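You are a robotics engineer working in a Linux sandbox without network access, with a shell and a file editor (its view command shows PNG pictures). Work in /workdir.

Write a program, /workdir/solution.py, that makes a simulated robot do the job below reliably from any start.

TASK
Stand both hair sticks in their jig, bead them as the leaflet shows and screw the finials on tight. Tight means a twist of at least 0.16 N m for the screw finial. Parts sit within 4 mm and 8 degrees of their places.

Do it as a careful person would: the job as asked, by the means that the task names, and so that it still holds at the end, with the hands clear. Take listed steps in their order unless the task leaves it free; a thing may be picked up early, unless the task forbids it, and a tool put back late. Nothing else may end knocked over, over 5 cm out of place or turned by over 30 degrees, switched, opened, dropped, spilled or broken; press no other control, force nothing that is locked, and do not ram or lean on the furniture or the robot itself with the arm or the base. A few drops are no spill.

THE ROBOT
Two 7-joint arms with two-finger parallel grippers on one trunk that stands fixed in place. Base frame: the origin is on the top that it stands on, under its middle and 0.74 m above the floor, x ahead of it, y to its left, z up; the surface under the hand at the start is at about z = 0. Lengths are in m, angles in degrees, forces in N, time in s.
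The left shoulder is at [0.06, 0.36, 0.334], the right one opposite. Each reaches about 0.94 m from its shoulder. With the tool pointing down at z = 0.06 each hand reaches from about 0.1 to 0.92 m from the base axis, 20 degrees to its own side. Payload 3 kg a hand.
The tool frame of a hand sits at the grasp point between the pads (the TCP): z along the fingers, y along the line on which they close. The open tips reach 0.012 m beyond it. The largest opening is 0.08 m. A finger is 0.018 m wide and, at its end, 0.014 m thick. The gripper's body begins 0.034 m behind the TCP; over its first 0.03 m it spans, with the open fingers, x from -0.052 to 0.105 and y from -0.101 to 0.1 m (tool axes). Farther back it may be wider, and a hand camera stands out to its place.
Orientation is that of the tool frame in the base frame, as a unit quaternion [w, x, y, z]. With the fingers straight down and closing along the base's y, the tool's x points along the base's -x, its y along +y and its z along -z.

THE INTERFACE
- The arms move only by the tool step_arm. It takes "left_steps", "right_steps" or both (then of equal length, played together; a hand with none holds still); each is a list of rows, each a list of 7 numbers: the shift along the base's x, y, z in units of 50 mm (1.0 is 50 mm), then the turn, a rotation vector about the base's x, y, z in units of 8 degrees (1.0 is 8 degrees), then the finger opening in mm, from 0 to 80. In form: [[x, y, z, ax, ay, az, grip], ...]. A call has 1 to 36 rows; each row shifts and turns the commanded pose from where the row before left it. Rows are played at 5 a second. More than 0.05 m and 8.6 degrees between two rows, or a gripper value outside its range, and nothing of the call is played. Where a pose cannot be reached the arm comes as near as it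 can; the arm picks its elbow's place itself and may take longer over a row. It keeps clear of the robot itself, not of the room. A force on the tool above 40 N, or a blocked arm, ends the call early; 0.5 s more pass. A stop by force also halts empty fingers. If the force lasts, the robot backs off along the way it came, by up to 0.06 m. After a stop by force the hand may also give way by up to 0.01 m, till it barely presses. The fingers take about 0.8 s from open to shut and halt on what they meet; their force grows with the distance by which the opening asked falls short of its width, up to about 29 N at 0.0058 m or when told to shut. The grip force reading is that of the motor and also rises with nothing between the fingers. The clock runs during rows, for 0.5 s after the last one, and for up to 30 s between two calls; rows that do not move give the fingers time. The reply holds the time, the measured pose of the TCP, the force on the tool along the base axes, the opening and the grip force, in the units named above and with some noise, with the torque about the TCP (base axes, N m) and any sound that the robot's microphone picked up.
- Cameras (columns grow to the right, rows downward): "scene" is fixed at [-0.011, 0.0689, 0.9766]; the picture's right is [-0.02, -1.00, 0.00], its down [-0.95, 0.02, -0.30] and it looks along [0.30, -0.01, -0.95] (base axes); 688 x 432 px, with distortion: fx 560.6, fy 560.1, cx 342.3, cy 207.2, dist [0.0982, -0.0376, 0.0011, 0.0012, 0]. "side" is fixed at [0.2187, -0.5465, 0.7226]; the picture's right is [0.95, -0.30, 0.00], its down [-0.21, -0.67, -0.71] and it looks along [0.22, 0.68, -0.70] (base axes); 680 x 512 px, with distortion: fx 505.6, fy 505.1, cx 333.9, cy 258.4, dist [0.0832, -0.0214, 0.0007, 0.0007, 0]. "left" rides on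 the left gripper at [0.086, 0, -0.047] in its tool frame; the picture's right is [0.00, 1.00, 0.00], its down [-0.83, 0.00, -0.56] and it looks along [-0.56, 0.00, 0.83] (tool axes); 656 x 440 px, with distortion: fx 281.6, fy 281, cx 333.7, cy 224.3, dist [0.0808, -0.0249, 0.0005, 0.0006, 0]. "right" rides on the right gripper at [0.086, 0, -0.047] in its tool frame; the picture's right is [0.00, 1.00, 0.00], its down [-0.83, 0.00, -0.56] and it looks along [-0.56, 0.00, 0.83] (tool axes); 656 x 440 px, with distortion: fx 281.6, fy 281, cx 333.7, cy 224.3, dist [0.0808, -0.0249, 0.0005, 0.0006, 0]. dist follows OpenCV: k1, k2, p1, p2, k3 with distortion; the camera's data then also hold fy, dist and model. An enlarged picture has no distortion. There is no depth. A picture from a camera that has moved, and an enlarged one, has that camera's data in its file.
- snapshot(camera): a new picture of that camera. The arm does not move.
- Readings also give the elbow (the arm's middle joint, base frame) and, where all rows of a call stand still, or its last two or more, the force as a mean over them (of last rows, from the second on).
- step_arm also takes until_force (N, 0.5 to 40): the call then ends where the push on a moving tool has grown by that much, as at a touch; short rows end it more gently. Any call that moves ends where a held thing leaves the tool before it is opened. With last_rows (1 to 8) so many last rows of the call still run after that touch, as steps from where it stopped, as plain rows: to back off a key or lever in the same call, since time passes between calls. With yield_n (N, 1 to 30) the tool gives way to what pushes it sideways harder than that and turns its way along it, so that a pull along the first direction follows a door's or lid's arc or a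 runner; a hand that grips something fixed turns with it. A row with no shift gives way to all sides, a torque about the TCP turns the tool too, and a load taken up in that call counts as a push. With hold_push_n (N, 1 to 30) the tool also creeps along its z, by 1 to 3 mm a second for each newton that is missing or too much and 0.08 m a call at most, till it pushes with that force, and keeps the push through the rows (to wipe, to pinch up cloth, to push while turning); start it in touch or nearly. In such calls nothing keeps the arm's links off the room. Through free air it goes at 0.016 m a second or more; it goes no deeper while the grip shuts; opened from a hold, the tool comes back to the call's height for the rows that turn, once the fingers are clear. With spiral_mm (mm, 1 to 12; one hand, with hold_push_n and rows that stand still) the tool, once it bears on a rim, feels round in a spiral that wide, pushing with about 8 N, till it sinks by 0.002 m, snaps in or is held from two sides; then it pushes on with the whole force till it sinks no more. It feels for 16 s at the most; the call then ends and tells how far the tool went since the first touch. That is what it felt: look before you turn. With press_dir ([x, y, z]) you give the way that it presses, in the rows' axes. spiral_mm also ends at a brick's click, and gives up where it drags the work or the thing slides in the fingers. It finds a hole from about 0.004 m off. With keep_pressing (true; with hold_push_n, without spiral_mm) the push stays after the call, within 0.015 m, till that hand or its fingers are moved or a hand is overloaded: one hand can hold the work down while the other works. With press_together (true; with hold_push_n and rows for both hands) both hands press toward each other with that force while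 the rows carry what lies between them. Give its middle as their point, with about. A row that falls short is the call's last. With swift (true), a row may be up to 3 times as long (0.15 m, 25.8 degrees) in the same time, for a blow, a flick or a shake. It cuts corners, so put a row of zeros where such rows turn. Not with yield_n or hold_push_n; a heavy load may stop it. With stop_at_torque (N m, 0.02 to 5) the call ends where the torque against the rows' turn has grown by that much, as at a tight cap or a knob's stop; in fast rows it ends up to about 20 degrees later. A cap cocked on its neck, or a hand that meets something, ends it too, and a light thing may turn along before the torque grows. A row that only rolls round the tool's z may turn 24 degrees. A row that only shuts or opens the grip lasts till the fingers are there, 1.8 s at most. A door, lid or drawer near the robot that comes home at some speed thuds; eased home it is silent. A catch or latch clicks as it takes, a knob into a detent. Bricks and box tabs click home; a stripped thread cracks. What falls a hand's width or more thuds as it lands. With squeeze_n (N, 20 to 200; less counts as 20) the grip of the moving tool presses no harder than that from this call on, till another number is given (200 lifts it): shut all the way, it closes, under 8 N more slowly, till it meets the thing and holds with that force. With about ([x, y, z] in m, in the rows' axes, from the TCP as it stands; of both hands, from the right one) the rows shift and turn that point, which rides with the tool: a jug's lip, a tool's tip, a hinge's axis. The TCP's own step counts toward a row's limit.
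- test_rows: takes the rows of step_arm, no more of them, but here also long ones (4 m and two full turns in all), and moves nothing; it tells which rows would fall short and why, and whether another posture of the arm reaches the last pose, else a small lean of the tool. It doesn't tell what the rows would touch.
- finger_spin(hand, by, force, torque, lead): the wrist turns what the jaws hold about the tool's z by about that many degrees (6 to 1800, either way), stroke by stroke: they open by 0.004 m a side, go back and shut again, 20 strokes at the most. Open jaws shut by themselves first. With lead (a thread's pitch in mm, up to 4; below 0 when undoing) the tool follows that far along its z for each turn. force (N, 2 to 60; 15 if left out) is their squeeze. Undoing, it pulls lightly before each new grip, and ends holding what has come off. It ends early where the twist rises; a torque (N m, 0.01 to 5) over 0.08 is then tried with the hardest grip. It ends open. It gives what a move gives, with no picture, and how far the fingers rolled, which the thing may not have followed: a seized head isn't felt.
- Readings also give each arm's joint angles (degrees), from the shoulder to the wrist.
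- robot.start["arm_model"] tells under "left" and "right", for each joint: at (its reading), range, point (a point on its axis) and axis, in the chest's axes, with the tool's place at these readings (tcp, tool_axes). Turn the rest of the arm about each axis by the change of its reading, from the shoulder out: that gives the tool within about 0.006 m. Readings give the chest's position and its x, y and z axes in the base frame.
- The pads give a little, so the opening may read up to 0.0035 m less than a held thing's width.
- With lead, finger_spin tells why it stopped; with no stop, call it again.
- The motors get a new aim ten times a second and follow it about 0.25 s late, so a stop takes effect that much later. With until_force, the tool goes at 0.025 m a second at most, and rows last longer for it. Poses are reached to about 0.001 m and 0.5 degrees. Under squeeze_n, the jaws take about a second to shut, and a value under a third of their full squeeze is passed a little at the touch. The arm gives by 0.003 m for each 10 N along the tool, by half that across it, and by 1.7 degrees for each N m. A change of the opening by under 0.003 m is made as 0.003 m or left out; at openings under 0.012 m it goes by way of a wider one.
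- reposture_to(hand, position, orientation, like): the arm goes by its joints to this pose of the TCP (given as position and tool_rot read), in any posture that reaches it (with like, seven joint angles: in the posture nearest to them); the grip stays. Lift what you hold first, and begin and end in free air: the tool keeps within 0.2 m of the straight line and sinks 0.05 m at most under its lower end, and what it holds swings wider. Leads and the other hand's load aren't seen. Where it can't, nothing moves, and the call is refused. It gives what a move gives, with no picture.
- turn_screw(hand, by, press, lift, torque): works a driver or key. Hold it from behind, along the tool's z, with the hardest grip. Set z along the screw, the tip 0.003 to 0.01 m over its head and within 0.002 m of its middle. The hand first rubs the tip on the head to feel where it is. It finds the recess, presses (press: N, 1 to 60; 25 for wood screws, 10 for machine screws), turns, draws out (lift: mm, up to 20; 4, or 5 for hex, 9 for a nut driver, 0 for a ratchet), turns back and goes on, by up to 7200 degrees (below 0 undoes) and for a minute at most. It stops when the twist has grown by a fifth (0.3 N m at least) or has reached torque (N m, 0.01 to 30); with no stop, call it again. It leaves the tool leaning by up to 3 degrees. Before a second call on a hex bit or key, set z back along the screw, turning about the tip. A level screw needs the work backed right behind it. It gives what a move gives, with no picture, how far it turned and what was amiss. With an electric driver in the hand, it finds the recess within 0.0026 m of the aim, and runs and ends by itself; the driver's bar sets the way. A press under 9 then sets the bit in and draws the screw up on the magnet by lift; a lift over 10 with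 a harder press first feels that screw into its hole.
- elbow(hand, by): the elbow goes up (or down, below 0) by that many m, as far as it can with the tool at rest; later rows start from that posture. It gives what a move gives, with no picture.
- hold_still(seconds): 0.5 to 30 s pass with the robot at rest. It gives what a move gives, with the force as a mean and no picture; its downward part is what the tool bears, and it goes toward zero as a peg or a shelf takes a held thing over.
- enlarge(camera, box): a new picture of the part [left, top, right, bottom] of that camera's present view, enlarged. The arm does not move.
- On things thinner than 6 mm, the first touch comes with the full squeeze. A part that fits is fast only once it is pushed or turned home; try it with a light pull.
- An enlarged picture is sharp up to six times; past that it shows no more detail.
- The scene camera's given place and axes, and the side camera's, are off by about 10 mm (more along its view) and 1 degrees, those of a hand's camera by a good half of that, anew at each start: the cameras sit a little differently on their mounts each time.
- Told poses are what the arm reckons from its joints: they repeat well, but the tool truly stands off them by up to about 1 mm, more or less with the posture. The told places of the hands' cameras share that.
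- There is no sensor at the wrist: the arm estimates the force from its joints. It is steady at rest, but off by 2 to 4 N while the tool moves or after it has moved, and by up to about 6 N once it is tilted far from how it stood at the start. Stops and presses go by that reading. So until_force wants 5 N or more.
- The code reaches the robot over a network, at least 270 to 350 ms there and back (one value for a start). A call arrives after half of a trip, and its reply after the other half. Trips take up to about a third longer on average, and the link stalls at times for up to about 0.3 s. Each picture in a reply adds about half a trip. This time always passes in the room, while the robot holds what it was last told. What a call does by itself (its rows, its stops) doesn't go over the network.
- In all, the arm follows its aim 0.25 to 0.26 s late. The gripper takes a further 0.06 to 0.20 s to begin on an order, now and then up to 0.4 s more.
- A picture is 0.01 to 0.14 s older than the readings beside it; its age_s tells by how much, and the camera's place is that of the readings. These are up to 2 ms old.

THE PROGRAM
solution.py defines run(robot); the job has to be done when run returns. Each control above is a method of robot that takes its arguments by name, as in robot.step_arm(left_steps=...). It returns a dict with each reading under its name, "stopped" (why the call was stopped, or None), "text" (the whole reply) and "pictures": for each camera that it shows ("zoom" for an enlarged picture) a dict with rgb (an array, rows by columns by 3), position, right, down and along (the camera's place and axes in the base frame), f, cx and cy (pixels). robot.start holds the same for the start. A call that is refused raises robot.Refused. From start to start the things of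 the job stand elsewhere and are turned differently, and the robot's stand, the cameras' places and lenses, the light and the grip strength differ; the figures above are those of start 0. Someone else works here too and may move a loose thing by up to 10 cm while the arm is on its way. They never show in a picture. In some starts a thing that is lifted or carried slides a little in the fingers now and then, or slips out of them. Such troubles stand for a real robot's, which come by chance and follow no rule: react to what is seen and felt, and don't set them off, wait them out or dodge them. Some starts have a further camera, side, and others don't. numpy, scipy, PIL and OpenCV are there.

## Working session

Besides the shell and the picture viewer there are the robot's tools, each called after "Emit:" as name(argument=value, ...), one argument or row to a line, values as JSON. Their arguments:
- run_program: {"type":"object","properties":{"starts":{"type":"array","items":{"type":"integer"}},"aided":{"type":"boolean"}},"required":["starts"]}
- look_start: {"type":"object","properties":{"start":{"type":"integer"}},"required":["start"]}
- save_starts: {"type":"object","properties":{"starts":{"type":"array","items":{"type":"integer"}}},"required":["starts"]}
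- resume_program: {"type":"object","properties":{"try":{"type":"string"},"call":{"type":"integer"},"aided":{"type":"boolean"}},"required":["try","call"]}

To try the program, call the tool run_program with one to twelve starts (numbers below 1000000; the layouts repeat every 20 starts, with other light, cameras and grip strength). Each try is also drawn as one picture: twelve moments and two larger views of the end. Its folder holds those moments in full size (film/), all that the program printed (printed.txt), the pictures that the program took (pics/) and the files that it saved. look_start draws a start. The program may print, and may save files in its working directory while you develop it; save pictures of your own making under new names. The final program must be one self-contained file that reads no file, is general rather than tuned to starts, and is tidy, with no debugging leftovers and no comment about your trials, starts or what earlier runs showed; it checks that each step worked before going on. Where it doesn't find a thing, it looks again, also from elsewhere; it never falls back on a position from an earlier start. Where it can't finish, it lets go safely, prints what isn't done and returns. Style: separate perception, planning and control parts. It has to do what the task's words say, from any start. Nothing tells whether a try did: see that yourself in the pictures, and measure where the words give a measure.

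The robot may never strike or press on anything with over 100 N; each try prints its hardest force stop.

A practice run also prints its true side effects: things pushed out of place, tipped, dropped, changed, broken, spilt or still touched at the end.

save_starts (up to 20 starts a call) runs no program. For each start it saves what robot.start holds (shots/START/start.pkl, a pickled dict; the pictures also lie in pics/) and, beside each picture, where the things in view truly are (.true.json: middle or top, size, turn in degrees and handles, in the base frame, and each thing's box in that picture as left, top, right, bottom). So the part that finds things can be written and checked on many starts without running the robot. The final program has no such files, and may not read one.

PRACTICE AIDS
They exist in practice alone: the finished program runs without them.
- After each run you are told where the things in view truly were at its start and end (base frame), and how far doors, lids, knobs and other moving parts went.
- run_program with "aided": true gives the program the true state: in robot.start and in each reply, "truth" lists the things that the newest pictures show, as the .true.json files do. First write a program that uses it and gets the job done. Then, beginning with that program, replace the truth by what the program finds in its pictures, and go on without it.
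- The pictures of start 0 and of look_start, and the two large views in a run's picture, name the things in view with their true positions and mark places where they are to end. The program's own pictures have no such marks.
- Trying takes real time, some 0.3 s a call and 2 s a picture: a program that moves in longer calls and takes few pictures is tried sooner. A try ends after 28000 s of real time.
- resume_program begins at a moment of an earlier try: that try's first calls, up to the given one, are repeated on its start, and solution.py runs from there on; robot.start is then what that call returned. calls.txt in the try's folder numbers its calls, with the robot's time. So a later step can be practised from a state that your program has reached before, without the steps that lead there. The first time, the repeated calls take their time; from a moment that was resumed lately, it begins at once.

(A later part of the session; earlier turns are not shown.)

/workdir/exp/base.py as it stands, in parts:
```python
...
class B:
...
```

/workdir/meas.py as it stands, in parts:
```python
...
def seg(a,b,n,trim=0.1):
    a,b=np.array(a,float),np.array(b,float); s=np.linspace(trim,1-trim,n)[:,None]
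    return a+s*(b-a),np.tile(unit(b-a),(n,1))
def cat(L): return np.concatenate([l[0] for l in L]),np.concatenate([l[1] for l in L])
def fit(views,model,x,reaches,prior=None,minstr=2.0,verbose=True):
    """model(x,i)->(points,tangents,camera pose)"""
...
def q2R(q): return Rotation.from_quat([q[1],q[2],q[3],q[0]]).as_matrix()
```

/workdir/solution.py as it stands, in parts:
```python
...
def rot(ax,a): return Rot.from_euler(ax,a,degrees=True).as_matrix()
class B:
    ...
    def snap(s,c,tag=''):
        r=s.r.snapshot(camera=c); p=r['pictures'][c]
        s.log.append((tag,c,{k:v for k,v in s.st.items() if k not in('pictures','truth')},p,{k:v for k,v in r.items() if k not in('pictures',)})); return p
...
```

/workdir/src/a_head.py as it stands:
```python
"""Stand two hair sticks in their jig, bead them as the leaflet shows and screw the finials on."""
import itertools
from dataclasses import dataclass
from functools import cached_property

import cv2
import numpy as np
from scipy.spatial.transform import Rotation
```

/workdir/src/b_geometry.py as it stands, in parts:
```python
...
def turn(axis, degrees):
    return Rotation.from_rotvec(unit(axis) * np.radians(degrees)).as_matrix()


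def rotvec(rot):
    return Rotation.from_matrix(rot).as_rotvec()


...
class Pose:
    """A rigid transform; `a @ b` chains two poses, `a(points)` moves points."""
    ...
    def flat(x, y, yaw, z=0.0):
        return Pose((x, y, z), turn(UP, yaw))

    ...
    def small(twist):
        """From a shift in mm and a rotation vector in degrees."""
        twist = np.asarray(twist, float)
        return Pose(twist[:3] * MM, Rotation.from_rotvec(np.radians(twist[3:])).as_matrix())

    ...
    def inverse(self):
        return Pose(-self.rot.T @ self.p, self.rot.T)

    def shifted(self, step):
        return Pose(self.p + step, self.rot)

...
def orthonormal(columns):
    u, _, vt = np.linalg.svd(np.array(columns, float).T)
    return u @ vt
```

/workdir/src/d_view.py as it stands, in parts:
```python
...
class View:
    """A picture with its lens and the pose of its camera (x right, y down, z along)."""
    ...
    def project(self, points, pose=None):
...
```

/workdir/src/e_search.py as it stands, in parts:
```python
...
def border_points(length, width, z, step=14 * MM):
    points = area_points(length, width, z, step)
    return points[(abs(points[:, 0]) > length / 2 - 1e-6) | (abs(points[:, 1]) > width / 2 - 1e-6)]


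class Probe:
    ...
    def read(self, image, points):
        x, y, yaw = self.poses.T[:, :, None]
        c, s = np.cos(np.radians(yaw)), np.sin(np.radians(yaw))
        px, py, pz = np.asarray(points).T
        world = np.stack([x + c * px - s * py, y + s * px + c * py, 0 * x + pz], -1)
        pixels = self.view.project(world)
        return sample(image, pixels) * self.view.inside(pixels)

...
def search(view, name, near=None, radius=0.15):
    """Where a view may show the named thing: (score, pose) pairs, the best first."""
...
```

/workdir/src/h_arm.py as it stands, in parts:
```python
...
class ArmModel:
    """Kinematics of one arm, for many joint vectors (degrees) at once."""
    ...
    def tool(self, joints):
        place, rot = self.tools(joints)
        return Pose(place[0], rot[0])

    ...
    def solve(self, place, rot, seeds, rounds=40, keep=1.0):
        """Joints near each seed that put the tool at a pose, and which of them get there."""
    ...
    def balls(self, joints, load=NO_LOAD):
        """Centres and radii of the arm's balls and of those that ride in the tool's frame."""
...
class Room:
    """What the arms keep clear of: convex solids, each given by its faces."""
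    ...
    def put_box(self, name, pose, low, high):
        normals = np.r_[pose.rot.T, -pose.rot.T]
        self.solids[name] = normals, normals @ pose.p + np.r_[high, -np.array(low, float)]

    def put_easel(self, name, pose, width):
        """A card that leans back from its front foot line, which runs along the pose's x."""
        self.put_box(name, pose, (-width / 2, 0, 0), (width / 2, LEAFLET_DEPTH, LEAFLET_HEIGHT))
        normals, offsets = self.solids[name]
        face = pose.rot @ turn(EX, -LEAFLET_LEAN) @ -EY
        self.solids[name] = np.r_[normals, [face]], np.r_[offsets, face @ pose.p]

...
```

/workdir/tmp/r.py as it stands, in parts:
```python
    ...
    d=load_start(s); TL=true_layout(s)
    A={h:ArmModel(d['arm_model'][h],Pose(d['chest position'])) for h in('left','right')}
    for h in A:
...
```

```bash
cd /workdir; cat > src/i_planner.py <<'E'


def tool_pose(place, heading, tilt):
    """A tool that points down, leaning by `tilt` so that its fingers point toward `heading`.

    Its camera is on the side opposite the heading: below the palm at a positive tilt and above
    it at a negative one. The fingers close level and across the heading.
    """
    return Pose(place, turn(UP, heading) @ turn(EY, -tilt) @ np.diag([-1.0, 1.0, -1.0]))


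def finger_balls(opening):
    reach = opening * MM / 2
    return np.array([(0, side * (reach + out), z, 0.013) for side in (-1, 1)
                     for out, z in ((0.007, 0.002), (0.012, -0.02))])


@dataclass
class Choice:
    """One way to do a stretch of work: the arm, its posture at the first pose, and the cost."""
    cost: float
    side: str
    index: int
    joints: np.ndarray


class Planner:
    """Picks postures and joint paths that keep off the room, the other arm and the joint limits."""

    RESTING = np.array([0.0, -40.0, 0.0, 115.0, 0.0, 105.0, 0.0])

    def __init__(self, start):
        chest = Pose(start["chest position"], orthonormal(start["chest axes"]))
        self.arms = {side: ArmModel(start["arm_model"][side], chest) for side in SIDES}
        self.room = Room()
        self.random = np.random.default_rng(0)

    def clearance(self, side, joints, other_joints, load=NO_LOAD):
        centres, radii, link = self.arms[side].balls(joints, load)
        moving, root, tip = link >= 2, link <= 1, link >= 4
        tip[np.flatnonzero(tip)[:3]] = False
        gaps = (self.room.distance(centres[:, moving]) - radii[moving]).min(1)
        own = np.linalg.norm(centres[:, tip, None] - centres[:, None, root], axis=-1)
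        gaps = np.minimum(gaps, (own - radii[tip, None] - radii[root]).min((1, 2)))
        others, other_radii, _ = self.arms[OTHER[side]].balls(other_joints, finger_balls(80))
        apart = cdist(centres[:, moving].reshape(-1, 3), others[0]).reshape(len(centres), -1, len(other_radii))
        return np.minimum(gaps, (apart - radii[moving, None] - other_radii).min((1, 2)) - 0.02)

    def strain(self, side, joints, other_joints):
        """What speaks against each posture: nearness to limits, to full stretch and to things."""
        arm = self.arms[side]
        margins = np.minimum(joints - arm.low, arm.high - joints)
        margins[:, 3] = np.minimum(margins[:, 3], joints[:, 3] - 30)
        gaps = self.clearance(side, joints, other_joints)
        strain = (np.clip(1 - margins / 28, 0, None) ** 2).sum(1) * 2 + np.clip(1 - gaps / 0.04, 0, None) ** 2
        return np.where((margins.min(1) < 2) | (gaps < 0.002), np.inf, strain)

    def choose(self, side, options, joints, other_joints, extra=None, seeds=16):
        """The best of several equally long lists of poses, or None if the arm can follow none."""
        arm = self.arms[side]
        places = np.array([[pose.p for pose in option] for option in options])
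        rots = np.array([[pose.rot for pose in option] for option in options])
        extra = np.zeros(len(options)) if extra is None else np.asarray(extra, float)
        index = np.repeat(np.arange(len(options)), seeds)
        tried = self.random.normal(self.RESTING, (60, 35, 55, 25, 55, 35, 90), (len(index), 7))
        tried[::seeds] = joints
        best = None
        for _ in range(2):
            first, good = arm.solve(places[index, 0], rots[index, 0], np.clip(tried, arm.low, arm.high), keep=4)
            index, first = index[good], first[good]
            if not len(index):
                break
            later, strain = first, self.strain(side, first, other_joints)
            for k in range(1, places.shape[1]):
                later, good = arm.solve(places[index, k], rots[index, k], later, rounds=12, keep=2.5)
                strain = np.maximum(strain, np.where(good, self.strain(side, later, other_joints), np.inf))
            travel = abs(first - joints) @ (1, 1, 1, 1, 1, 1, 0.4) / 900
            unusual = abs(first[:, 2]) / 300 + abs(first[:, 4]) / 900
            costs = strain + travel + unusual + extra[index]
            order = np.argsort(costs)[:8]
            if np.isfinite(costs[order[0]]) and (best is None or costs[order[0]] < best.cost):
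                best = Choice(float(costs[order[0]]), side, int(index[order[0]]), first[order[0]])
            index = np.repeat(index[order], 16)
            tried = np.repeat(first[order], 16, 0) + self.random.normal(0, 14, (len(index), 7))
        return best

    def path(self, side, start, goal, other_joints, load):
        """Postures to pass on straight joint moves from start to goal, or None."""
        arm = self.arms[side]
        ends = self.clearance(side, np.array([start, goal]), other_joints, load)

        def free(a, b, need_a, need_b):
            share = np.linspace(0, 1, int(abs(b - a).max() / 3) + 2)
            run = abs(b - a).max() * MM / 3
            need = np.minimum(0.025, np.minimum(need_a + share * run, need_b + (1 - share) * run))
            return np.all(self.clearance(side, a + share[:, None] * (b - a), other_joints, load) >= need)

        first, last = ends - 3 * MM
        if free(start, goal, first, last):
            return [goal]
        for spread, count in ((12, 1), (25, 1), (20, 2), (40, 2), (55, 2)):
            shares = np.arange(1, count + 1)[:, None] / (count + 1)
            vias = start + shares * (goal - start) + self.random.normal(0, spread, (300, count, 7))
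            vias += self.random.uniform(0, 0.8, (300, 1, 1)) * (self.RESTING - vias) * (0, 1, 1, 1, 1, 1, 0)
            vias = np.clip(vias, arm.low + 4, arm.high - 4)
            gaps = self.clearance(side, vias.reshape(-1, 7), other_joints, load).reshape(-1, count).min(1)
            routes = [np.r_[[start], via, [goal]] for via in vias[gaps > 0.03]]
            routes.sort(key=lambda route: np.linalg.norm(np.diff(route, axis=0), axis=1).sum())
            needs = [first] + [1.0] * count + [last]
            for route in routes[:60]:
                if all(free(route[k], route[k + 1], needs[k], needs[k + 1]) for k in range(count + 1)):
                    return list(route[1:])
        return None
E
cat > src/k_control.py <<'E'


# ======================================================================================
# Control: one hand's moves, grip and camera
# ======================================================================================

class Trouble(Exception):
    """A step that did not work."""


class Hand:
    """Moves one arm and takes its pictures. All hands share one dict of the newest readings."""

    def __init__(self, robot, side, readings, planner):
        self.robot, self.side, self.readings, self.planner = robot, side, readings, planner
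        self.arm = planner.arms[side]
        self.grip = 80.0
        self.load = NO_LOAD
        self.aim = self.pose
        self.last_view = View(robot.start["pictures"][side])
        self.told_mount = self.pose.inverse() @ self.last_view.told
        self.mount = self.told_mount
        self.calibrated = False

    @property
    def pose(self):
        w, x, y, z = self.readings[self.side + "_tool_rot"]
        return Pose(self.readings[self.side + "_position"], Rotation.from_quat([x, y, z, w]).as_matrix())

    @property
    def joints(self):
        return np.array(self.readings[self.side + "_joint angles"], float)

    @property
    def other_joints(self):
        return np.array(self.readings[OTHER[self.side] + "_joint angles"], float)

    @property
    def opening(self):
        return self.readings[self.side + "_grip_width"] / MM

    @property
    def force(self):
        return np.array(self.readings[self.side + "_wrist_force"], float)

    def call(self, method, **arguments):
        try:
            reply = getattr(self.robot, method)(**arguments)
        except self.robot.Refused as refusal:
            raise Trouble(f"{method} was refused: {refusal}") from None
        self.readings.update(reply)
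        return reply

    def play(self, rows, **options):
        return self.call("step_arm", **{self.side + "_steps": rows}, **options)

    def row(self, shift=(0, 0, 0), spin=(0, 0, 0)):
        return [*(float(v) / 0.05 for v in shift), *(float(np.degrees(v)) / 8 for v in spin), float(self.grip)]

    def glide(self, target, stride=0.03, rest=1, **options):
        """Move along a straight line. Returns why the move stopped early, or None."""
        distance, angle = self.aim.gap(target)
        count = int(max(1, np.ceil(distance / stride), np.ceil(angle / 7)))
        rows = [self.row((target.p - self.aim.p) / count, rotvec(target.rot @ self.aim.rot.T) / count)] * count
        rows += [self.row()] * rest
        for first in range(0, len(rows), 36):
            stopped = self.play(rows[first:first + 36], **options)["stopped"]
            if stopped:
                self.aim = self.pose
                return stopped
        self.aim = target
        distance, angle = self.pose.gap(target)
        if distance > 6 * MM or angle > 3:
            self.aim = self.pose
            return "it fell short"
        return None

    def reach(self, target, **options):
        stopped = self.glide(target, **options)
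        if stopped:
            raise Trouble(f"the {self.side} hand did not get there: {stopped}")

    def set_grip(self, opening, **options):
        self.grip = opening
        return self.play([self.row()] * 3, **options)

    def travel(self, joints, target=None):
        """Go through free air to a posture, in joint moves short enough to be foreseen."""
        load = np.r_[finger_balls(self.opening), self.load]
        route = self.planner.path(self.side, self.joints, joints, self.other_joints, load)
        if route is None:
            raise Trouble(f"the {self.side} arm has no free way")
        hops, last = [], self.joints
        for via in route:
            count = int(np.ceil((abs(via - last) / (50, 40, 50, 50, 70, 70, 130)).max() + 1e-9))
            hops += [last + (via - last) * k / count for k in range(1, count + 1)]
            last = via
        for hop in hops:
            pose = target if target is not None and hop is hops[-1] else self.arm.tool(hop)
            x, y, z, w = Rotation.from_matrix(pose.rot).as_quat().tolist()
            reply = self.call("reposture_to", hand=self.side, position=pose.p.tolist(),
                              orientation=[w, x, y, z], like=hop.tolist())
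            self.aim = pose
            if reply["stopped"] or self.pose.gap(pose)[0] > 0.01:
                self.aim = self.pose
                raise Trouble(f"the {self.side} arm was stopped on its way: {reply['stopped']}")

    def choose(self, options, extra=None):
        return self.planner.choose(self.side, options, self.joints, self.other_joints, extra)

    def go(self, options, extra=None):
        """Travel to the first pose of the best option, and return that option's index."""
        choice = self.choose(options, extra)
        if choice is None:
            raise Trouble(f"the {self.side} arm cannot reach there")
        self.travel(choice.joints, options[choice.index][0])
        return choice.index

    def view_of(self, picture):
        view = View(picture, self.told_mount.inverse() @ self.mount)
        view.tool = view.told @ self.told_mount.inverse()
        return view

    def look(self):
        return self.view_of(self.robot.snapshot(camera=self.side)["pictures"][self.side])

    def zoom(self, points):
        """An enlarged picture that holds the given points."""
        lens = self.last_view
        pixels = lens.project(points, self.pose @ self.mount)
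        size = np.array([lens.width, lens.height], float)
        half = size * np.clip((np.ptp(pixels, axis=0) / size).max(), 1 / 6, 1) / 2
        middle = np.clip((pixels.min(0) + pixels.max(0)) / 2, half, size - half)
        box = [int(round(v)) for v in (*(middle - half), *(middle + half))]
        return self.view_of(self.robot.enlarge(camera=self.side, box=box)["pictures"]["zoom"])
E
python3 - <<'E'
s=open('/workdir/src/a_head.py').read()
s=s.replace("from scipy.spatial.transform","from scipy.spatial.distance import cdist\nfrom scipy.spatial.transform")
s=s.rstrip()+'\n\nSIDES = ("left", "right")\nOTHER = {"left": "right", "right": "left"}\n\n'
open('/workdir/src/a_head.py','w').write(s)
E
cat > build.py <<'E'
import sys,glob
parts=[open(f).read() for f in sorted(glob.glob('/workdir/src/*.py'))]
parts+=['\n\n'+open(f'/workdir/exp/{n}.py').read() for n in sys.argv[1:]]
open('/workdir/solution.py','w').write(''.join(parts))
E
cat > exp/rec.py <<'E'
import pickle as _pk, time as _time
class Rec:
    """dev: records every call"""
    def __init__(s,r):
        s._r=r; s.start=r.start; s.Refused=r.Refused; s.log=[('start',{},r.start,'')]; s.tag=''
    def __getattr__(s,n):
        f=getattr(s._r,n)
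        def g(**kw):
            out=f(**kw); s.log.append((n,kw,out,s.tag)); return out
        return g
    def save(s): _pk.dump(s.log,open('log.pkl','wb'))
def furnish(room,jig,leaflet):
    x,y=jig.p[:2]
    room.put_box("left wall",Pose(),(-2,y+0.54,0),(2,3,2))
    room.put_box("back wall",Pose(),(x+0.44,-3,0),(3,3,2))
    room.put_box("jig",jig,(-.077,-.03,0),(.077,.03,.068))
    room.put_box("clutter",Pose(),(-2,-2,0),(2,y-0.4,0.06))
    room.put_easel("other leaflet",Pose.flat(x+0.17,y-0.9,-90),0.9)
    room.put_easel("leaflet",leaflet,LEAFLET_WIDTH+0.02)
def setup(robot):
    readings=dict(robot.start); pl=Planner(robot.start)
    H={s:Hand(robot,s,readings,pl) for s in SIDES}
    views=[View(p) for p in robot.start['pictures'].values()]
    F={n:max((f for v in views for f in search(v,n)),key=lambda f:f[0])[1] for n in SEARCHES}
    furnish(pl.room,F['jig'],F['leaflet'])
    pl.room.put_box("board",F['board'],(-.075,-.095,0),(.075,.095,.042))
    for h in H.values():
        h.reach(h.aim.shifted(UP*(0.42-h.aim.p[2])))
    for h in H.values(): h.travel(pl.RESTING)
    return H,F,pl
def camera_poses(h,point,dist,headings,tilt):
    out=[]
    for a in headings:
        t=tool_pose((0,0,0),a,tilt); c=t@h.mount
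        out.append([t.shifted(point-dist*c.z-c.p)])
    return out
E
cat > exp/e2.py <<'E'
def run(robot):
    robot=Rec(robot)
    try:
        H,F,pl=setup(robot)
        jig=F['jig']
        for h in H.values():
            if h.side=='right' and jig.p[1]>0.3: continue
            for a,tilt,dist in [(0,0,.2),(60,0,.2),(120,0,.2),(180,0,.2),(240,0,.2),(300,0,.2),(90,-25,.16),(270,-25,.16),(180,20,.2),(0,-30,.3)]:
                t=_time.time()
                try: h.go(camera_poses(h,jig(UP*.066),dist,[a],tilt))
                except Trouble as e: print(a,e); continue
                print(h.side,a,h.joints,h.readings['time'],round(_time.time()-t,1),np.round(h.pose.gap(h.aim),4))
                h.call('hold_still',seconds=0.5)
                robot.tag=h.side+' jig'; h.zoom(jig(border_points(.2,.1,.066))); robot.tag=''
                if a in(0,180) and tilt==0:
                  for g in ((80,50,24) if a==180 else (80,)):
                    h.set_grip(g); h.call('hold_still',seconds=0.5)
                    for sd in(-1,1):
                        robot.tag=f'{h.side} finger {g} {sd}'
                        h.zoom(h.pose(np.array([(x,sd*(g/2+y),z) for x in(-12,12) for y in(-6,24) for z in(-16,18)])*MM)); robot.tag=''
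                  h.set_grip(80)
            h.travel(pl.RESTING)
    finally: robot.save()
E
python3 build.py rec e2
```

```text
(no output)
```

Emit:
run_program(
  starts=[1,2,3,4],
  aided=true,
)

```text
start 1: the program ran to its end; ended at 177 s after 114 calls; force stops 0; side effects: none; picture: runs/005_start1/film.png
truly, at the start (base frame, m): hair stick middle [0.244, 0.275, 0.025], turned 1.0 degrees; spacer bead middle [0.164, -0.193, 0.024], turned -113.0 degrees; round bead middle [0.056, -0.201, 0.028], turned -113.0 degrees; barrel bead middle [0.14, -0.128, 0.028], turned -113.0 degrees; round bead middle [0.208, -0.212, 0.028], turned -113.0 degrees; spacer bead middle [0.1, -0.22, 0.024], turned -113.0 degrees; hair stick middle [0.294, 0.276, 0.025], turned 1.0 degrees; round bead middle [0.096, -0.109, 0.028], turned -113.0 degrees; barrel bead middle [0.145, -0.239, 0.028], turned -113.0 degrees; barrel bead middle [0.12, -0.174, 0.028], turned -113.0 degrees; round bead middle [0.228, -0.166, 0.028], turned -113.0 degrees; screw finial middle [0.076, -0.155, 0.03], turned 67.0 degrees; screw finial middle [0.189, -0.258, 0.03], turned 67.0 degrees; leaflet middle [0.537, 0.141, 0.133], turned -85.0 degrees; snap pearl middle [0.347, -0.45, 0.027], turned 90.0 degrees; snap pearl middle [0.347, -0.5, 0.027], turned 90.0 degrees
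truly, at the end (base frame, m): hair stick middle [0.244, 0.275, 0.025], turned 1.0 degrees; spacer bead middle [0.164, -0.193, 0.024], turned -113.0 degrees; round bead middle [0.056, -0.201, 0.028], turned -113.0 degrees; barrel bead middle [0.14, -0.128, 0.028], turned -113.0 degrees; round bead middle [0.208, -0.212, 0.028], turned -113.0 degrees; spacer bead middle [0.1, -0.22, 0.024], turned -113.0 degrees; hair stick middle [0.294, 0.276, 0.025], turned 1.0 degrees; round bead middle [0.096, -0.109, 0.028], turned -113.0 degrees; barrel bead middle [0.145, -0.239, 0.028], turned -113.0 degrees; barrel bead middle [0.12, -0.174, 0.028], turned -113.0 degrees; round bead middle [0.228, -0.166, 0.028], turned -113.0 degrees; screw finial middle [0.076, -0.155, 0.03], turned 67.0 degrees; screw finial middle [0.189, -0.258, 0.03], turned 67.0 degrees
left 0 [ 6.470e+01 -1.450e+01  9.000e-01  1.601e+02 -1.000e-01  3.440e+01
  6.560e+01] 15.0 4.2 [0.0007 0.3801]
left 60 [  3.4 -21.4  65.7 153.7  31.5  39.9 102.6] 26.1 4.2 [0.0003 0.1952]
120 the left arm cannot reach there
left 180 [  51.3  -10.2    7.3  155.4    2.5   34.9 -123.5] 35.4 6.9 [0.0004 0.2292]
left 240 [ 56.8 -14.9   1.6 160.3   0.3  34.7 -61.8] 53.7 1.7 [0.0003 0.2752]
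left 300 [ 60.5 -17.4   1.8 162.9   0.9  34.3   1.5] 58.0 2.7 [0.0002 0.1894]
left 90 [ 65.6  -9.5   2.4 165.4  85.4   9.6  74.8] 63.9 2.7 [0.0002 0.1468]
left 270 [ 61.6   7.9   5.7 137.  -11.6  58.9 -14.4] 70.2 2.8 [0.0006 0.1468]
left 180 [  44.4    1.3    4.6  142.4   19.4   51.3 -145. ] 77.1 4.2 [0.0006 0.2961]
left 0 [ 43.8 -10.2   4.6 136.9  23.3  75.6  37.7] 85.4 5.3 [1.000e-04 1.868e-01]
right 0 [ 6.770e+01 -8.400e+00  1.000e-01  1.536e+02 -2.000e-01  3.480e+01
  6.790e+01] 94.5 3.6 [0.0002 0.1621]
right 60 [ 65.9 -11.   -1.4 156.6  -0.4  34.2   5. ] 104.0 2.7 [0.0004 0.1894]
right 120 [ 6.160e+01 -8.800e+00 -2.000e-01  1.541e+02 -1.000e-01  3.470e+01
 -5.880e+01] 108.3 2.4 [0.0005 0.0978]
right 180 [  64.8   -4.6   -3.6  149.2   -0.6   35.6 -118.2] 112.7 1.9 [0.0003 0.2807]
right 240 [  67.2   -2.4   -3.   146.7   -0.3   35.8 -175.5] 131.2 2.6 [0.0006 0.1146]
right 300 [ -29.8   36.8   94.7  145.1  -50.5   51.2 -196.6] 139.4 4.3 [0.0006 0.2752]
right 90 [ 70.3  13.2  -1.2 129.4  -9.4  61.2 -14.4] 148.8 6.6 [0.0003 0.2722]
right 270 [ 65.6  -4.1   5.4 159.7  84.9   8.2  77.9] 154.9 3.4 [0.0005 0.1883]
right 180 [  49.2    5.7    3.1  137.    19.7   51.5 -142.2] 164.1 5.6 [0.0007 0.2417]
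right 0 [ 46.4  -5.1   5.  131.7  24.4  74.7  40.4] 172.3 4.9 [0.0004 0.1285]

start 2: the program ran to its end; ended at 180 s after 118 calls; force stops 0; side effects: none; picture: runs/005_start2/film.png
truly, at the start (base frame, m): hair stick middle [0.333, 0.215, 0.025], turned 23.0 degrees; spacer bead middle [0.389, -0.231, 0.024], turned -95.0 degrees; round bead middle [0.289, -0.273, 0.028], turned -95.0 degrees; barrel bead middle [0.345, -0.177, 0.028], turned -95.0 degrees; round bead middle [0.437, -0.235, 0.028], turned -95.0 degrees; spacer bead middle [0.337, -0.277, 0.024], turned -95.0 degrees; hair stick middle [0.379, 0.234, 0.025], turned 23.0 degrees; round bead middle [0.297, -0.173, 0.028], turned -95.0 degrees; barrel bead middle [0.385, -0.281, 0.028], turned -95.0 degrees; barrel bead middle [0.341, -0.227, 0.028], turned -95.0 degrees; round bead middle [0.441, -0.185, 0.028], turned -95.0 degrees; screw finial middle [0.293, -0.223, 0.03], turned 85.0 degrees; screw finial middle [0.432, -0.285, 0.03], turned 85.0 degrees; bead board middle [0.365, -0.229, 0.013], turned -95.0 degrees; leaflet middle [0.617, -0.049, 0.133], turned -89.0 degrees; snap pearl middle [0.397, -0.5, 0.027], turned 90.0 degrees
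truly, at the end (base frame, m): hair stick middle [0.333, 0.215, 0.025], turned 23.0 degrees; spacer bead middle [0.389, -0.231, 0.024], turned -95.0 degrees; round bead middle [0.289, -0.273, 0.028], turned -95.0 degrees; barrel bead middle [0.345, -0.177, 0.028], turned -95.0 degrees; round bead middle [0.437, -0.235, 0.028], turned -95.0 degrees; spacer bead middle [0.337, -0.277, 0.024], turned -95.0 degrees; hair stick middle [0.379, 0.234, 0.025], turned 23.0 degrees; round bead middle [0.297, -0.173, 0.028], turned -95.0 degrees; barrel bead middle [0.385, -0.281, 0.028], turned -95.0 degrees; barrel bead middle [0.341, -0.227, 0.028], turned -95.0 degrees; round bead middle [0.441, -0.185, 0.028], turned -95.0 degrees; screw finial middle [0.293, -0.223, 0.03], turned 85.0 degrees; screw finial middle [0.432, -0.285, 0.03], turned 85.0 degrees
left 0 [ 6.080e+01 -4.800e+00  2.400e+00  1.494e+02  1.000e-01  3.560e+01
  6.320e+01] 16.1 4.0 [0.0004 0.2562]
left 60 [-24.8 -18.4  89.5 143.1  29.   40.8 102.1] 27.4 5.0 [0.0005 0.2264]
left 120 [  33.1    1.2   26.6  142.1   -0.6   37.  -179.8] 38.8 8.1 [0.0004 0.2744]
left 180 [  31.7   -1.1   25.4  144.7    0.5   36.2 -123.3] 43.0 2.0 [2.000e-04 2.562e-01]
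left 240 [ 54.1  -5.2   2.9 149.8   0.   35.3 -63.2] 60.6 1.9 [0.0006 0.2744]
left 300 [ 56.5  -7.3   3.8 152.4   0.5  34.8   0. ] 64.9 1.8 [0.0006 0.2994]
left 90 [ 56.5  -1.2   7.5 156.1  77.8  11.   79. ] 70.5 2.8 [3.000e-04 4.364e-01]
left 270 [ 63.3  15.8   2.1 125.4 -12.3  62.3 -16.6] 76.6 3.1 [0.0005 0.1816]
left 180 [  49.3   10.    -0.5  130.7   18.4   54.2 -144.1] 82.4 2.5 [0.0007 0.2496]
left 0 [ 5.100e+01 -1.000e-01 -2.700e+00  1.254e+02  2.240e+01  7.660e+01
  3.880e+01] 90.4 5.6 [0.0005 0.2337]
right 0 [ 49.  -12.1  11.4 157.4   3.8  34.8  56.9] 99.6 3.1 [3.000e-04 3.624e-01]
right 60 [ 54.3 -14.2   2.  159.9   1.   34.2  -4.7] 108.9 1.8 [0.0005 0.1952]
right 120 [ 51.6 -11.5   1.2 157.    0.4  34.5 -67.5] 113.2 1.9 [0.0003 0.0015]
right 180 [  56.9   -7.1   -3.7  152.1   -1.1   35.1 -126.1] 117.4 2.0 [0.0005 0.3438]
right 240 [  61.6   -5.3   -5.1  150.1   -0.9   35.4 -182.6] 135.2 1.3 [0.0005 0.2994]
right 300 [ -5.2 -18.4  68.2 151.6  27.8  38.8  99.8] 146.6 7.5 [2.000e-04 2.816e-01]
right 90 [ 6.240e+01  9.800e+00  1.000e-01  1.347e+02 -1.300e+01  5.860e+01
 -1.870e+01] 153.2 3.1 [0.0004 0.3558]
right 270 [ 56.5  -7.1   3.5 162.7  80.7  12.7  72.4] 159.2 2.9 [0.0004 0.3974]
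right 180 [  44.6    5.     0.2  137.6   17.6   53.3 -147.8] 168.2 5.6 [0.0002 0.1877]
right 0 [ 41.4  -5.8   2.8 132.1  21.2  77.3  34.9] 176.2 4.4 [0.0005 0.1721]

start 3: the program ran to its end; ended at 182 s after 116 calls; force stops 0; side effects: none; picture: runs/005_start3/film.png
truly, at the start (base frame, m): hair stick middle [0.326, 0.241, 0.025], turned 2.0 degrees; spacer bead middle [0.296, -0.175, 0.024], turned -104.0 degrees; round bead middle [0.191, -0.201, 0.028], turned -104.0 degrees; barrel bead middle [0.261, -0.115, 0.028], turned -104.0 degrees; round bead middle [0.343, -0.186, 0.028], turned -104.0 degrees; spacer bead middle [0.238, -0.212, 0.024], turned -104.0 degrees; hair stick middle [0.376, 0.243, 0.025], turned 2.0 degrees; round bead middle [0.215, -0.104, 0.028], turned -104.0 degrees; barrel bead middle [0.284, -0.224, 0.028], turned -104.0 degrees; barrel bead middle [0.249, -0.164, 0.028], turned -104.0 degrees; round bead middle [0.355, -0.138, 0.028], turned -104.0 degrees; screw finial middle [0.203, -0.152, 0.03], turned 76.0 degrees; screw finial middle [0.331, -0.235, 0.03], turned 76.0 degrees; leaflet middle [0.55, 0.121, 0.133], turned -85.0 degrees; stick rest middle [0.351, 0.259, 0.011], turned -88.0 degrees; snap pearl middle [0.347, -0.45, 0.027], turned 90.0 degrees
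truly, at the end (base frame, m): hair stick middle [0.326, 0.241, 0.025], turned 2.0 degrees; spacer bead middle [0.296, -0.175, 0.024], turned -104.0 degrees; round bead middle [0.191, -0.201, 0.028], turned -104.0 degrees; barrel bead middle [0.261, -0.115, 0.028], turned -104.0 degrees; round bead middle [0.343, -0.186, 0.028], turned -104.0 degrees; spacer bead middle [0.238, -0.212, 0.024], turned -104.0 degrees; hair stick middle [0.376, 0.243, 0.025], turned 2.0 degrees; round bead middle [0.215, -0.104, 0.028], turned -104.0 degrees; barrel bead middle [0.284, -0.224, 0.028], turned -104.0 degrees; barrel bead middle [0.249, -0.164, 0.028], turned -104.0 degrees; round bead middle [0.355, -0.138, 0.028], turned -104.0 degrees; screw finial middle [0.203, -0.152, 0.03], turned 76.0 degrees; screw finial middle [0.331, -0.235, 0.03], turned 76.0 degrees
left 0 [ 65.1 -15.6   2.5 161.1   1.1  34.6  66.5] 15.1 3.9 [0.0006 0.1621]
left 60 [ 11.  -20.3  59.9 155.4  28.4  38.5 106.5] 26.2 3.9 [0.0006 0.1907]
120 the left arm cannot reach there
left 180 [  53.5  -11.8    7.1  157.1    2.6   34.6 -122. ] 35.7 6.9 [1.000e-04 3.624e-01]
left 240 [ 57.5 -16.5   3.  162.    1.4  34.2 -60.9] 54.0 1.9 [0.0007 0.2493]
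left 300 [ 61.5 -18.7   2.9 164.    1.4  34.4   3. ] 58.4 2.0 [0.0006 0.2502]
left 90 [ 67.9 -10.5   2.8 166.5  88.9   8.7  74. ] 64.3 3.2 [0.0006 0.35  ]
left 270 [ 63.2   7.3   5.8 138.1 -11.3  58.5 -13. ] 70.6 4.1 [0.0005 0.2722]
left 180 [  47.3   -0.3    3.2  144.5   20.    50.7 -144.6] 77.7 4.3 [0.0006 0.3744]
left 0 [ 47.9 -11.6   1.8 138.7  23.5  74.9  38.9] 86.2 5.2 [0.0006 0.2568]
right 0 [ 68.   -9.1   1.7 154.5   0.2  34.5  69.6] 95.6 3.0 [0.0009 0.1146]
right 60 [ 67.4 -11.8  -0.8 157.3   0.   34.6   6.5] 105.3 2.3 [0.0007 0.1525]
right 120 [ 6.300e+01 -9.900e+00  1.000e-01  1.552e+02  0.000e+00  3.470e+01
 -5.680e+01] 109.7 2.7 [0.0009 0.1146]
right 180 [  66.9   -5.5   -4.   150.3   -0.4   35.2 -117.2] 114.1 1.7 [0.0005 0.4132]
right 240 [  69.8   -3.2   -3.9  147.6   -0.4   35.7 -173.9] 132.5 2.4 [0.0003 0.1525]
right 300 [ -28.6   39.    95.   145.5  -52.3   52.6 -193.9] 142.3 7.0 [0.0006 0.2562]
right 90 [ 65.1  12.7   5.5 130.2 -10.2  61.3 -12.2] 151.6 5.4 [0.0005 0.3385]
right 270 [ 74.1  -4.6  -0.6 160.1  88.1   6.9  77. ] 157.9 4.6 [0.0007 0.1324]
right 180 [  56.7    4.7   -2.9  138.3   20.8   51.3 -141.5] 167.0 6.3 [0.0004 0.2587]
right 0 [ 51.9  -6.4   1.  133.2  24.6  73.8  41.6] 175.2 5.4 [0.0004 0.116 ]

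start 4: the program ran to its end; ended at 175 s after 113 calls; force stops 0; side effects: none; picture: runs/005_start4/film.png
truly, at the start (base frame, m): hair stick middle [0.229, 0.286, 0.025], turned -19.0 degrees; spacer bead middle [0.228, -0.148, 0.024], turned -51.0 degrees; round bead middle [0.185, -0.247, 0.028], turned -51.0 degrees; barrel bead middle [0.159, -0.139, 0.028], turned -51.0 degrees; round bead middle [0.265, -0.117, 0.028], turned -51.0 degrees; spacer bead middle [0.222, -0.217, 0.024], turned -51.0 degrees; hair stick middle [0.276, 0.269, 0.025], turned -19.0 degrees; round bead middle [0.122, -0.169, 0.028], turned -51.0 degrees; barrel bead middle [0.26, -0.186, 0.028], turned -51.0 degrees; barrel bead middle [0.191, -0.178, 0.028], turned -51.0 degrees; round bead middle [0.234, -0.078, 0.028], turned -51.0 degrees; screw finial middle [0.153, -0.208, 0.03], turned 129.0 degrees; screw finial middle [0.297, -0.156, 0.03], turned 129.0 degrees; leaflet middle [0.558, -0.069, 0.133], turned -78.0 degrees; stick rest middle [0.258, 0.293, 0.011], turned -109.0 degrees; snap pearl middle [0.397, -0.45, 0.027], turned 90.0 degrees
truly, at the end (base frame, m): hair stick middle [0.229, 0.286, 0.025], turned -19.0 degrees; spacer bead middle [0.228, -0.148, 0.024], turned -51.0 degrees; round bead middle [0.185, -0.247, 0.028], turned -51.0 degrees; barrel bead middle [0.159, -0.139, 0.028], turned -51.0 degrees; round bead middle [0.265, -0.117, 0.028], turned -51.0 degrees; spacer bead middle [0.222, -0.217, 0.024], turned -51.0 degrees; hair stick middle [0.276, 0.269, 0.025], turned -19.0 degrees; round bead middle [0.122, -0.169, 0.028], turned -51.0 degrees; barrel bead middle [0.26, -0.186, 0.028], turned -51.0 degrees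; barrel bead middle [0.191, -0.178, 0.028], turned -51.0 degrees; round bead middle [0.234, -0.078, 0.028], turned -51.0 degrees; screw finial middle [0.153, -0.208, 0.03], turned 129.0 degrees; screw finial middle [0.297, -0.156, 0.03], turned 129.0 degrees
left 0 [ 55.4 -12.2   2.5 157.6   0.8  34.7  57.4] 14.4 4.0 [0.0004 0.1985]
left 60 [ -8.1 -19.1  69.4 151.3  28.9  39.5  97.1] 25.6 4.3 [0.0004 0.1146]
120 the left arm cannot reach there
left 180 [  45.1   -6.9    6.7  151.7    1.4   35.1 -129.5] 34.7 7.0 [0.0002 0.    ]
left 240 [ 49.1 -11.4   2.  156.8   0.5  34.3 -69.4] 52.8 1.6 [0.0004 0.2562]
left 300 [ 52.  -14.    2.4 159.6   0.7  34.3  -6.3] 57.0 1.9 [0.0004 0.2562]
left 90 [ 53.4  -7.4   4.1 162.7  77.3  13.9  73.4] 62.9 2.8 [0.0005 0.2434]
left 270 [ 58.3   9.7   2.9 134.6 -14.5  58.8 -19. ] 68.9 3.5 [0.0005 0.1998]
left 180 [  37.6    5.4    5.7  136.9   16.5   53.4 -148.3] 74.8 2.7 [1.000e-04 2.417e-01]
left 0 [ 35.5  -5.5   7.2 131.4  20.6  77.9  33.6] 83.2 4.0 [0.0004 0.3274]
right 0 [ 6.230e+01 -3.100e+00 -1.000e-01  1.475e+02 -2.000e-01  3.580e+01
  6.210e+01] 91.8 3.6 [0.0006 0.4132]
right 60 [ 62.1  -5.3  -3.  150.2  -0.5  35.   -0.8] 101.3 2.5 [0.0006 0.2572]
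right 120 [ 62.   -3.2  -6.  147.6  -0.3  35.8 -63.5] 105.7 2.1 [0.0005 0.304 ]
right 180 [  61.5    0.7   -5.3  142.6    0.3   36.9 -124. ] 109.9 2.1 [0.0006 0.2562]
right 240 [ 6.030e+01  2.500e+00 -1.200e+00  1.403e+02  1.000e-01  3.700e+01
 -1.809e+02] 127.8 2.3 [0.0003 0.1894]
right 300 [-29.9 -17.6  93.5 141.7  27.6  40.5 102.1] 139.3 7.4 [0.0006 0.1146]
right 90 [ 50.4  18.   14.5 123.  -16.1  63.7 -14.7] 145.9 3.9 [0.0005 0.2722]
right 270 [5.140e+01 1.000e-01 1.120e+01 1.545e+02 7.650e+01 1.170e+01 7.890e+01] 151.9 3.8 [0.0006 0.3025]
right 180 [  46.4   11.7    2.   128.3   17.5   54.9 -143.6] 161.1 4.9 [0.0003 0.2417]
right 0 [ 50.1   1.9  -2.3 123.2  22.3  77.1  38.7] 169.3 4.8 [0.0004 0.2726]
```

```bash
cd /workdir; cat >> meas.py <<'E'
def load_log(run):
    """yields (tag, method, kwargs, reply, readings-before, View|None)"""
    L=pickle.load(open(f'/workdir/runs/{run}/log.pkl','rb')); st={}; out=[]
    for n,kw,r,tag in L:
        pics=r.get('pictures') or {}
        if n not in('snapshot','enlarge','test_rows'): st=dict(st); st.update({k:v for k,v in r.items() if k!='pictures'})
        pic=None
        if n in('snapshot','enlarge'): pic=list(pics.values())[0]
        out.append(dict(tag=tag,n=n,kw=kw,r=r,st=st,pic=pic))
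    return out
def tool_of(st,side): return Pose(st[side+'_position'],q2R(st[side+'_tool_rot']))
def twist(P): return np.r_[P.p*1000,np.degrees(rotvec(P.rot))]
NOM=Pose((0.086,0,-0.048),orthonormal([(0,1,0),(-0.8269,0,-0.5624),(-0.5624,0,0.8269)]))
def rect(cx,a,b,z,n,m):
    c=[(cx-a/2,-b/2,z),(cx+a/2,-b/2,z),(cx+a/2,b/2,z),(cx-a/2,b/2,z)]
    return [seg(c[k],c[(k+1)%4],(n,m)[k%2],0.2 if n<6 else 0.05) for k in range(4)]
E
cat > tmp/j.py <<'E'
from meas import *
CAL={}
for s in (1,2,3,4):
    L=load_log(f'005_start{s}')
    for side in SIDES:
        E=[e for e in L if e['tag']==side+' jig']
        V=[View(e['pic']) for e in E]
        M=np.array([twist(NOM.inverse()@tool_of(e['st'],side).inverse()@v.told) for e,v in zip(E,V)])
        told=NOM@Pose.small(M.mean(0))
        # init: per-view pose by search, then per-view 6dof edge fit
        def geom(x):
            Lx,W,H,S,a,b=x
            return cat(rect(0,Lx,W,H,24,10)+rect(-S/2,a,b,H,4,3)+rect(S/2,a,b,H,4,3))
        P,T=geom([150,56,0,80,9,6]); P=P*MM
        rel=[]
        for v in V:
            p=search(v,'jig')[0][1]; p=Pose.flat(p.p[0],p.p[1],p.yaw%180,0.066)
            def m(y,i): o=p@Pose.small(y); return o(P),T@o.rot.T,v.told
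            y=fit([v],m,np.zeros(6),[20,14,10,6,4,3,2],prior=[9,9,9,1,1,3],verbose=False); rel.append(p@Pose.small(y))
        from scipy.optimize import least_squares
        def r0(x):
            J=Pose.flat(x[0]*MM,x[1]*MM,x[2],x[3]*MM); C=Pose.small(x[4:])
            return np.concatenate([((v.told@C@v.told.inverse()@o)(P[::10])-J(P[::10])).ravel() for v,o in zip(V,rel)])*1000
        x=least_squares(r0,[*rel[0].p[:2]*1000,90,66,0,0,0,0,0,0],loss='soft_l1').x
        def model(x,i):
            o=Pose.flat(x[0]*MM,x[1]*MM,x[2],x[3]*MM)@Pose.small([0,0,0,x[10],x[11],0])
            P,T=geom([150,x[12],0,*x[13:16]])
            return o(P*MM),T@o.rot.T,V[i].told@Pose.small(x[4:10])
        x=fit(V,model,np.r_[x,0,0,56,80,9,6],[5,4,3,3]); 
        print(s,side,'told',M.mean(0).round(2),'sd',M.std(0).round(2)); print('    ',x.round(2))
        CAL[s,side]=(told,told@Pose.small(x[4:10]))
pickle.dump(CAL,open('tmp/cal.pkl','wb'))
E
python3 < tmp/j.py
```

```text
n 863 med 0.1839693209974302 rms 0.45801951154321446
1 left told [ 0.01 -0.08  0.47 -0.    0.05 -0.03] sd [0.39 0.44 0.35 0.08 0.05 0.04]
     [235.38  30.63  90.24  64.76   2.87   0.28  -2.06   0.37   0.13  -0.51  -0.27  -0.06  55.88  80.24   9.37   6.32]
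n 959 med 0.21588975378435735 rms 0.44843380669041744
1 right told [ 0.02  0.23 -0.14 -0.    0.01 -0.03] sd [0.29 0.31 0.25 0.07 0.05 0.05]
     [235.15  29.93  90.1   65.38   3.83   1.42   3.91   0.09  -0.34   0.23  -0.28   0.04  55.9   80.25   9.28   6.21]
n 960 med 0.27520893238078425 rms 0.5487360575802281
2 left told [-0.   -0.08  0.49  0.02 -0.   -0.01] sd [0.67 0.5  0.36 0.04 0.05 0.05]
     [285.02 -18.9   90.26  65.02   0.49  -1.22  -5.5    0.06   0.53   0.35  -0.05  -0.1   55.84  80.26   9.46   6.37]
n 960 med 0.3163980781061724 rms 0.5925459087260949
2 right told [ 0.06  0.32 -0.47  0.02 -0.01 -0.  ] sd [0.38 0.27 0.15 0.04 0.04 0.05]
     [285.33 -19.43  89.63  66.36 -10.78   1.09   3.41  -0.19   0.25   0.81  -0.26  -0.11  55.88  80.2    9.45   6.42]
n 863 med 0.22483838475046963 rms 0.5130141977004241
3 left told [ 0.06 -0.13  0.41  0.01  0.01 -0.05] sd [0.69 0.5  0.23 0.08 0.05 0.04]
     [234.59  30.56  90.21  65.05  -2.24  -4.27   2.97   0.49   0.4   -0.52  -0.1    0.03  55.85  80.26   9.43   6.39]
n 960 med 0.18780930854152766 rms 0.4856729429360108
3 right told [ 0.03  0.34 -0.31 -0.01  0.04 -0.03] sd [0.27 0.36 0.31 0.07 0.07 0.06]
     [234.7   30.49  90.15  66.04   6.06  -2.69  -1.48   0.06   0.58   0.12  -0.2    0.05  55.84  80.29   9.47   6.41]
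n 862 med 0.2790657376767558 rms 0.5434434728597647
4 left told [-0.04  0.13  0.51  0.    0.01 -0.  ] sd [0.78 0.51 0.46 0.05 0.04 0.04]
     [285.1   29.62  90.17  64.89  -0.52  -6.22  -3.47   0.44   0.56   0.06  -0.15  -0.16  55.83  80.27   9.26   6.16]
n 959 med 0.2609196878141515 rms 0.44286117009049136
4 right told [-0.04  0.39 -0.55 -0.02  0.01  0.01] sd [0.35 0.34 0.21 0.03 0.05 0.05]
     [284.32  30.34  90.09  65.54  -4.54  -0.34  -4.9    0.45   0.35   0.46  -0.15  -0.08  55.86  80.25   9.39   6.28]
```

```bash
cd /workdir; cat > tmp/j2.py <<'E'
from meas import *
for s in (2,4):
    L=load_log(f'005_start{s}')
    for side in SIDES:
        E=[e for e in L if e['tag']==side+' jig']
        A=[];B=[]
        for e in E:
            v=View(e['pic']); T=tool_of(e['st'],side); Tc=v.told@NOM.inverse()
            A.append(np.c_[T.rot,np.eye(3)]); B.append((Tc.p-T.p)*1000)
        A=np.concatenate(A);B=np.concatenate(B); x=np.linalg.lstsq(A,B,rcond=None)[0]
        print(s,side,'tool-fixed',x[:3].round(2),'world-fixed',x[3:].round(2),'res',(A@x-B).reshape(-1,3).std(0).round(2))
    E=[e for e in L if e['n'] in('hold_still','reposture_to')][2:12]
    for e in E: print(e['n'],e['r']['left_position'],e['r']['right_position'],e['kw'].get('position') and np.round(e['kw']['position'],4))
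E
python3 < tmp/j2.py
```

```text
2 left tool-fixed [-0.21 -0.    0.64] world-fixed [0.43 0.8  0.14] res [0.17 0.12 0.15]
2 right tool-fixed [-0.09  0.04  0.49] world-fixed [0.37 0.13 1.05] res [0.11 0.14 0.17]
reposture_to [0.3577, 0.3603, 0.6013] [0.3571, -0.3604, 0.6008] [ 0.3576 -0.3597  0.6011]
reposture_to [0.3407, 0.1906, 0.3697] [0.3575, -0.3604, 0.6007] [0.341  0.1904 0.37  ]
reposture_to [0.2558, -0.026, 0.1832] [0.3576, -0.3602, 0.6007] [ 0.256  -0.0259  0.1835]
hold_still [0.2557, -0.0259, 0.1834] [0.3576, -0.3601, 0.6007] None
hold_still [0.2556, -0.0259, 0.1833] [0.3576, -0.3601, 0.6007] None
reposture_to [0.2658, -0.0479, 0.2267] [0.3578, -0.36, 0.6008] [ 0.2657 -0.0477  0.2264]
reposture_to [0.2705, -0.0492, 0.1833] [0.3577, -0.36, 0.6008] [ 0.2703 -0.0489  0.1835]
hold_still [0.2706, -0.0492, 0.1834] [0.3577, -0.36, 0.6008] None
reposture_to [0.2766, -0.0634, 0.2318] [0.3577, -0.36, 0.6008] [ 0.277  -0.0631  0.2317]
reposture_to [0.2857, -0.0619, 0.2257] [0.3577, -0.36, 0.6008] [ 0.2857 -0.0616  0.2259]
4 left tool-fixed [-0.34 -0.06  0.81] world-fixed [ 0.79 -0.6   0.4 ] res [0.1  0.17 0.23]
4 right tool-fixed [-0.17 -0.04  0.7 ] world-fixed [ 0.21 -0.29  1.44] res [0.1  0.12 0.14]
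reposture_to [0.4207, 0.1602, 0.3919] [0.3573, -0.3603, 0.6009] [0.4205 0.1604 0.3921]
reposture_to [0.2666, 0.0318, 0.1839] [0.3573, -0.3602, 0.6008] [0.2667 0.0314 0.1837]
hold_still [0.2665, 0.0317, 0.1836] [0.3574, -0.3601, 0.6008] None
hold_still [0.2665, 0.0317, 0.1836] [0.3574, -0.3601, 0.6009] None
reposture_to [0.2768, 0.0157, 0.205] [0.3574, -0.3601, 0.6008] [0.2773 0.0155 0.2046]
reposture_to [0.2803, 0.0076, 0.184] [0.3574, -0.3601, 0.6009] [0.28   0.0075 0.1837]
hold_still [0.2802, 0.0072, 0.1838] [0.3574, -0.3601, 0.6008] None
reposture_to [0.3013, 0.0095, 0.2103] [0.3574, -0.36, 0.6009] [0.301  0.0095 0.2105]
reposture_to [0.3214, 0.0306, 0.1839] [0.3574, -0.36, 0.6008] [0.3213 0.0306 0.1837]
hold_still [0.3214, 0.0306, 0.184] [0.3574, -0.36, 0.6009] None
```

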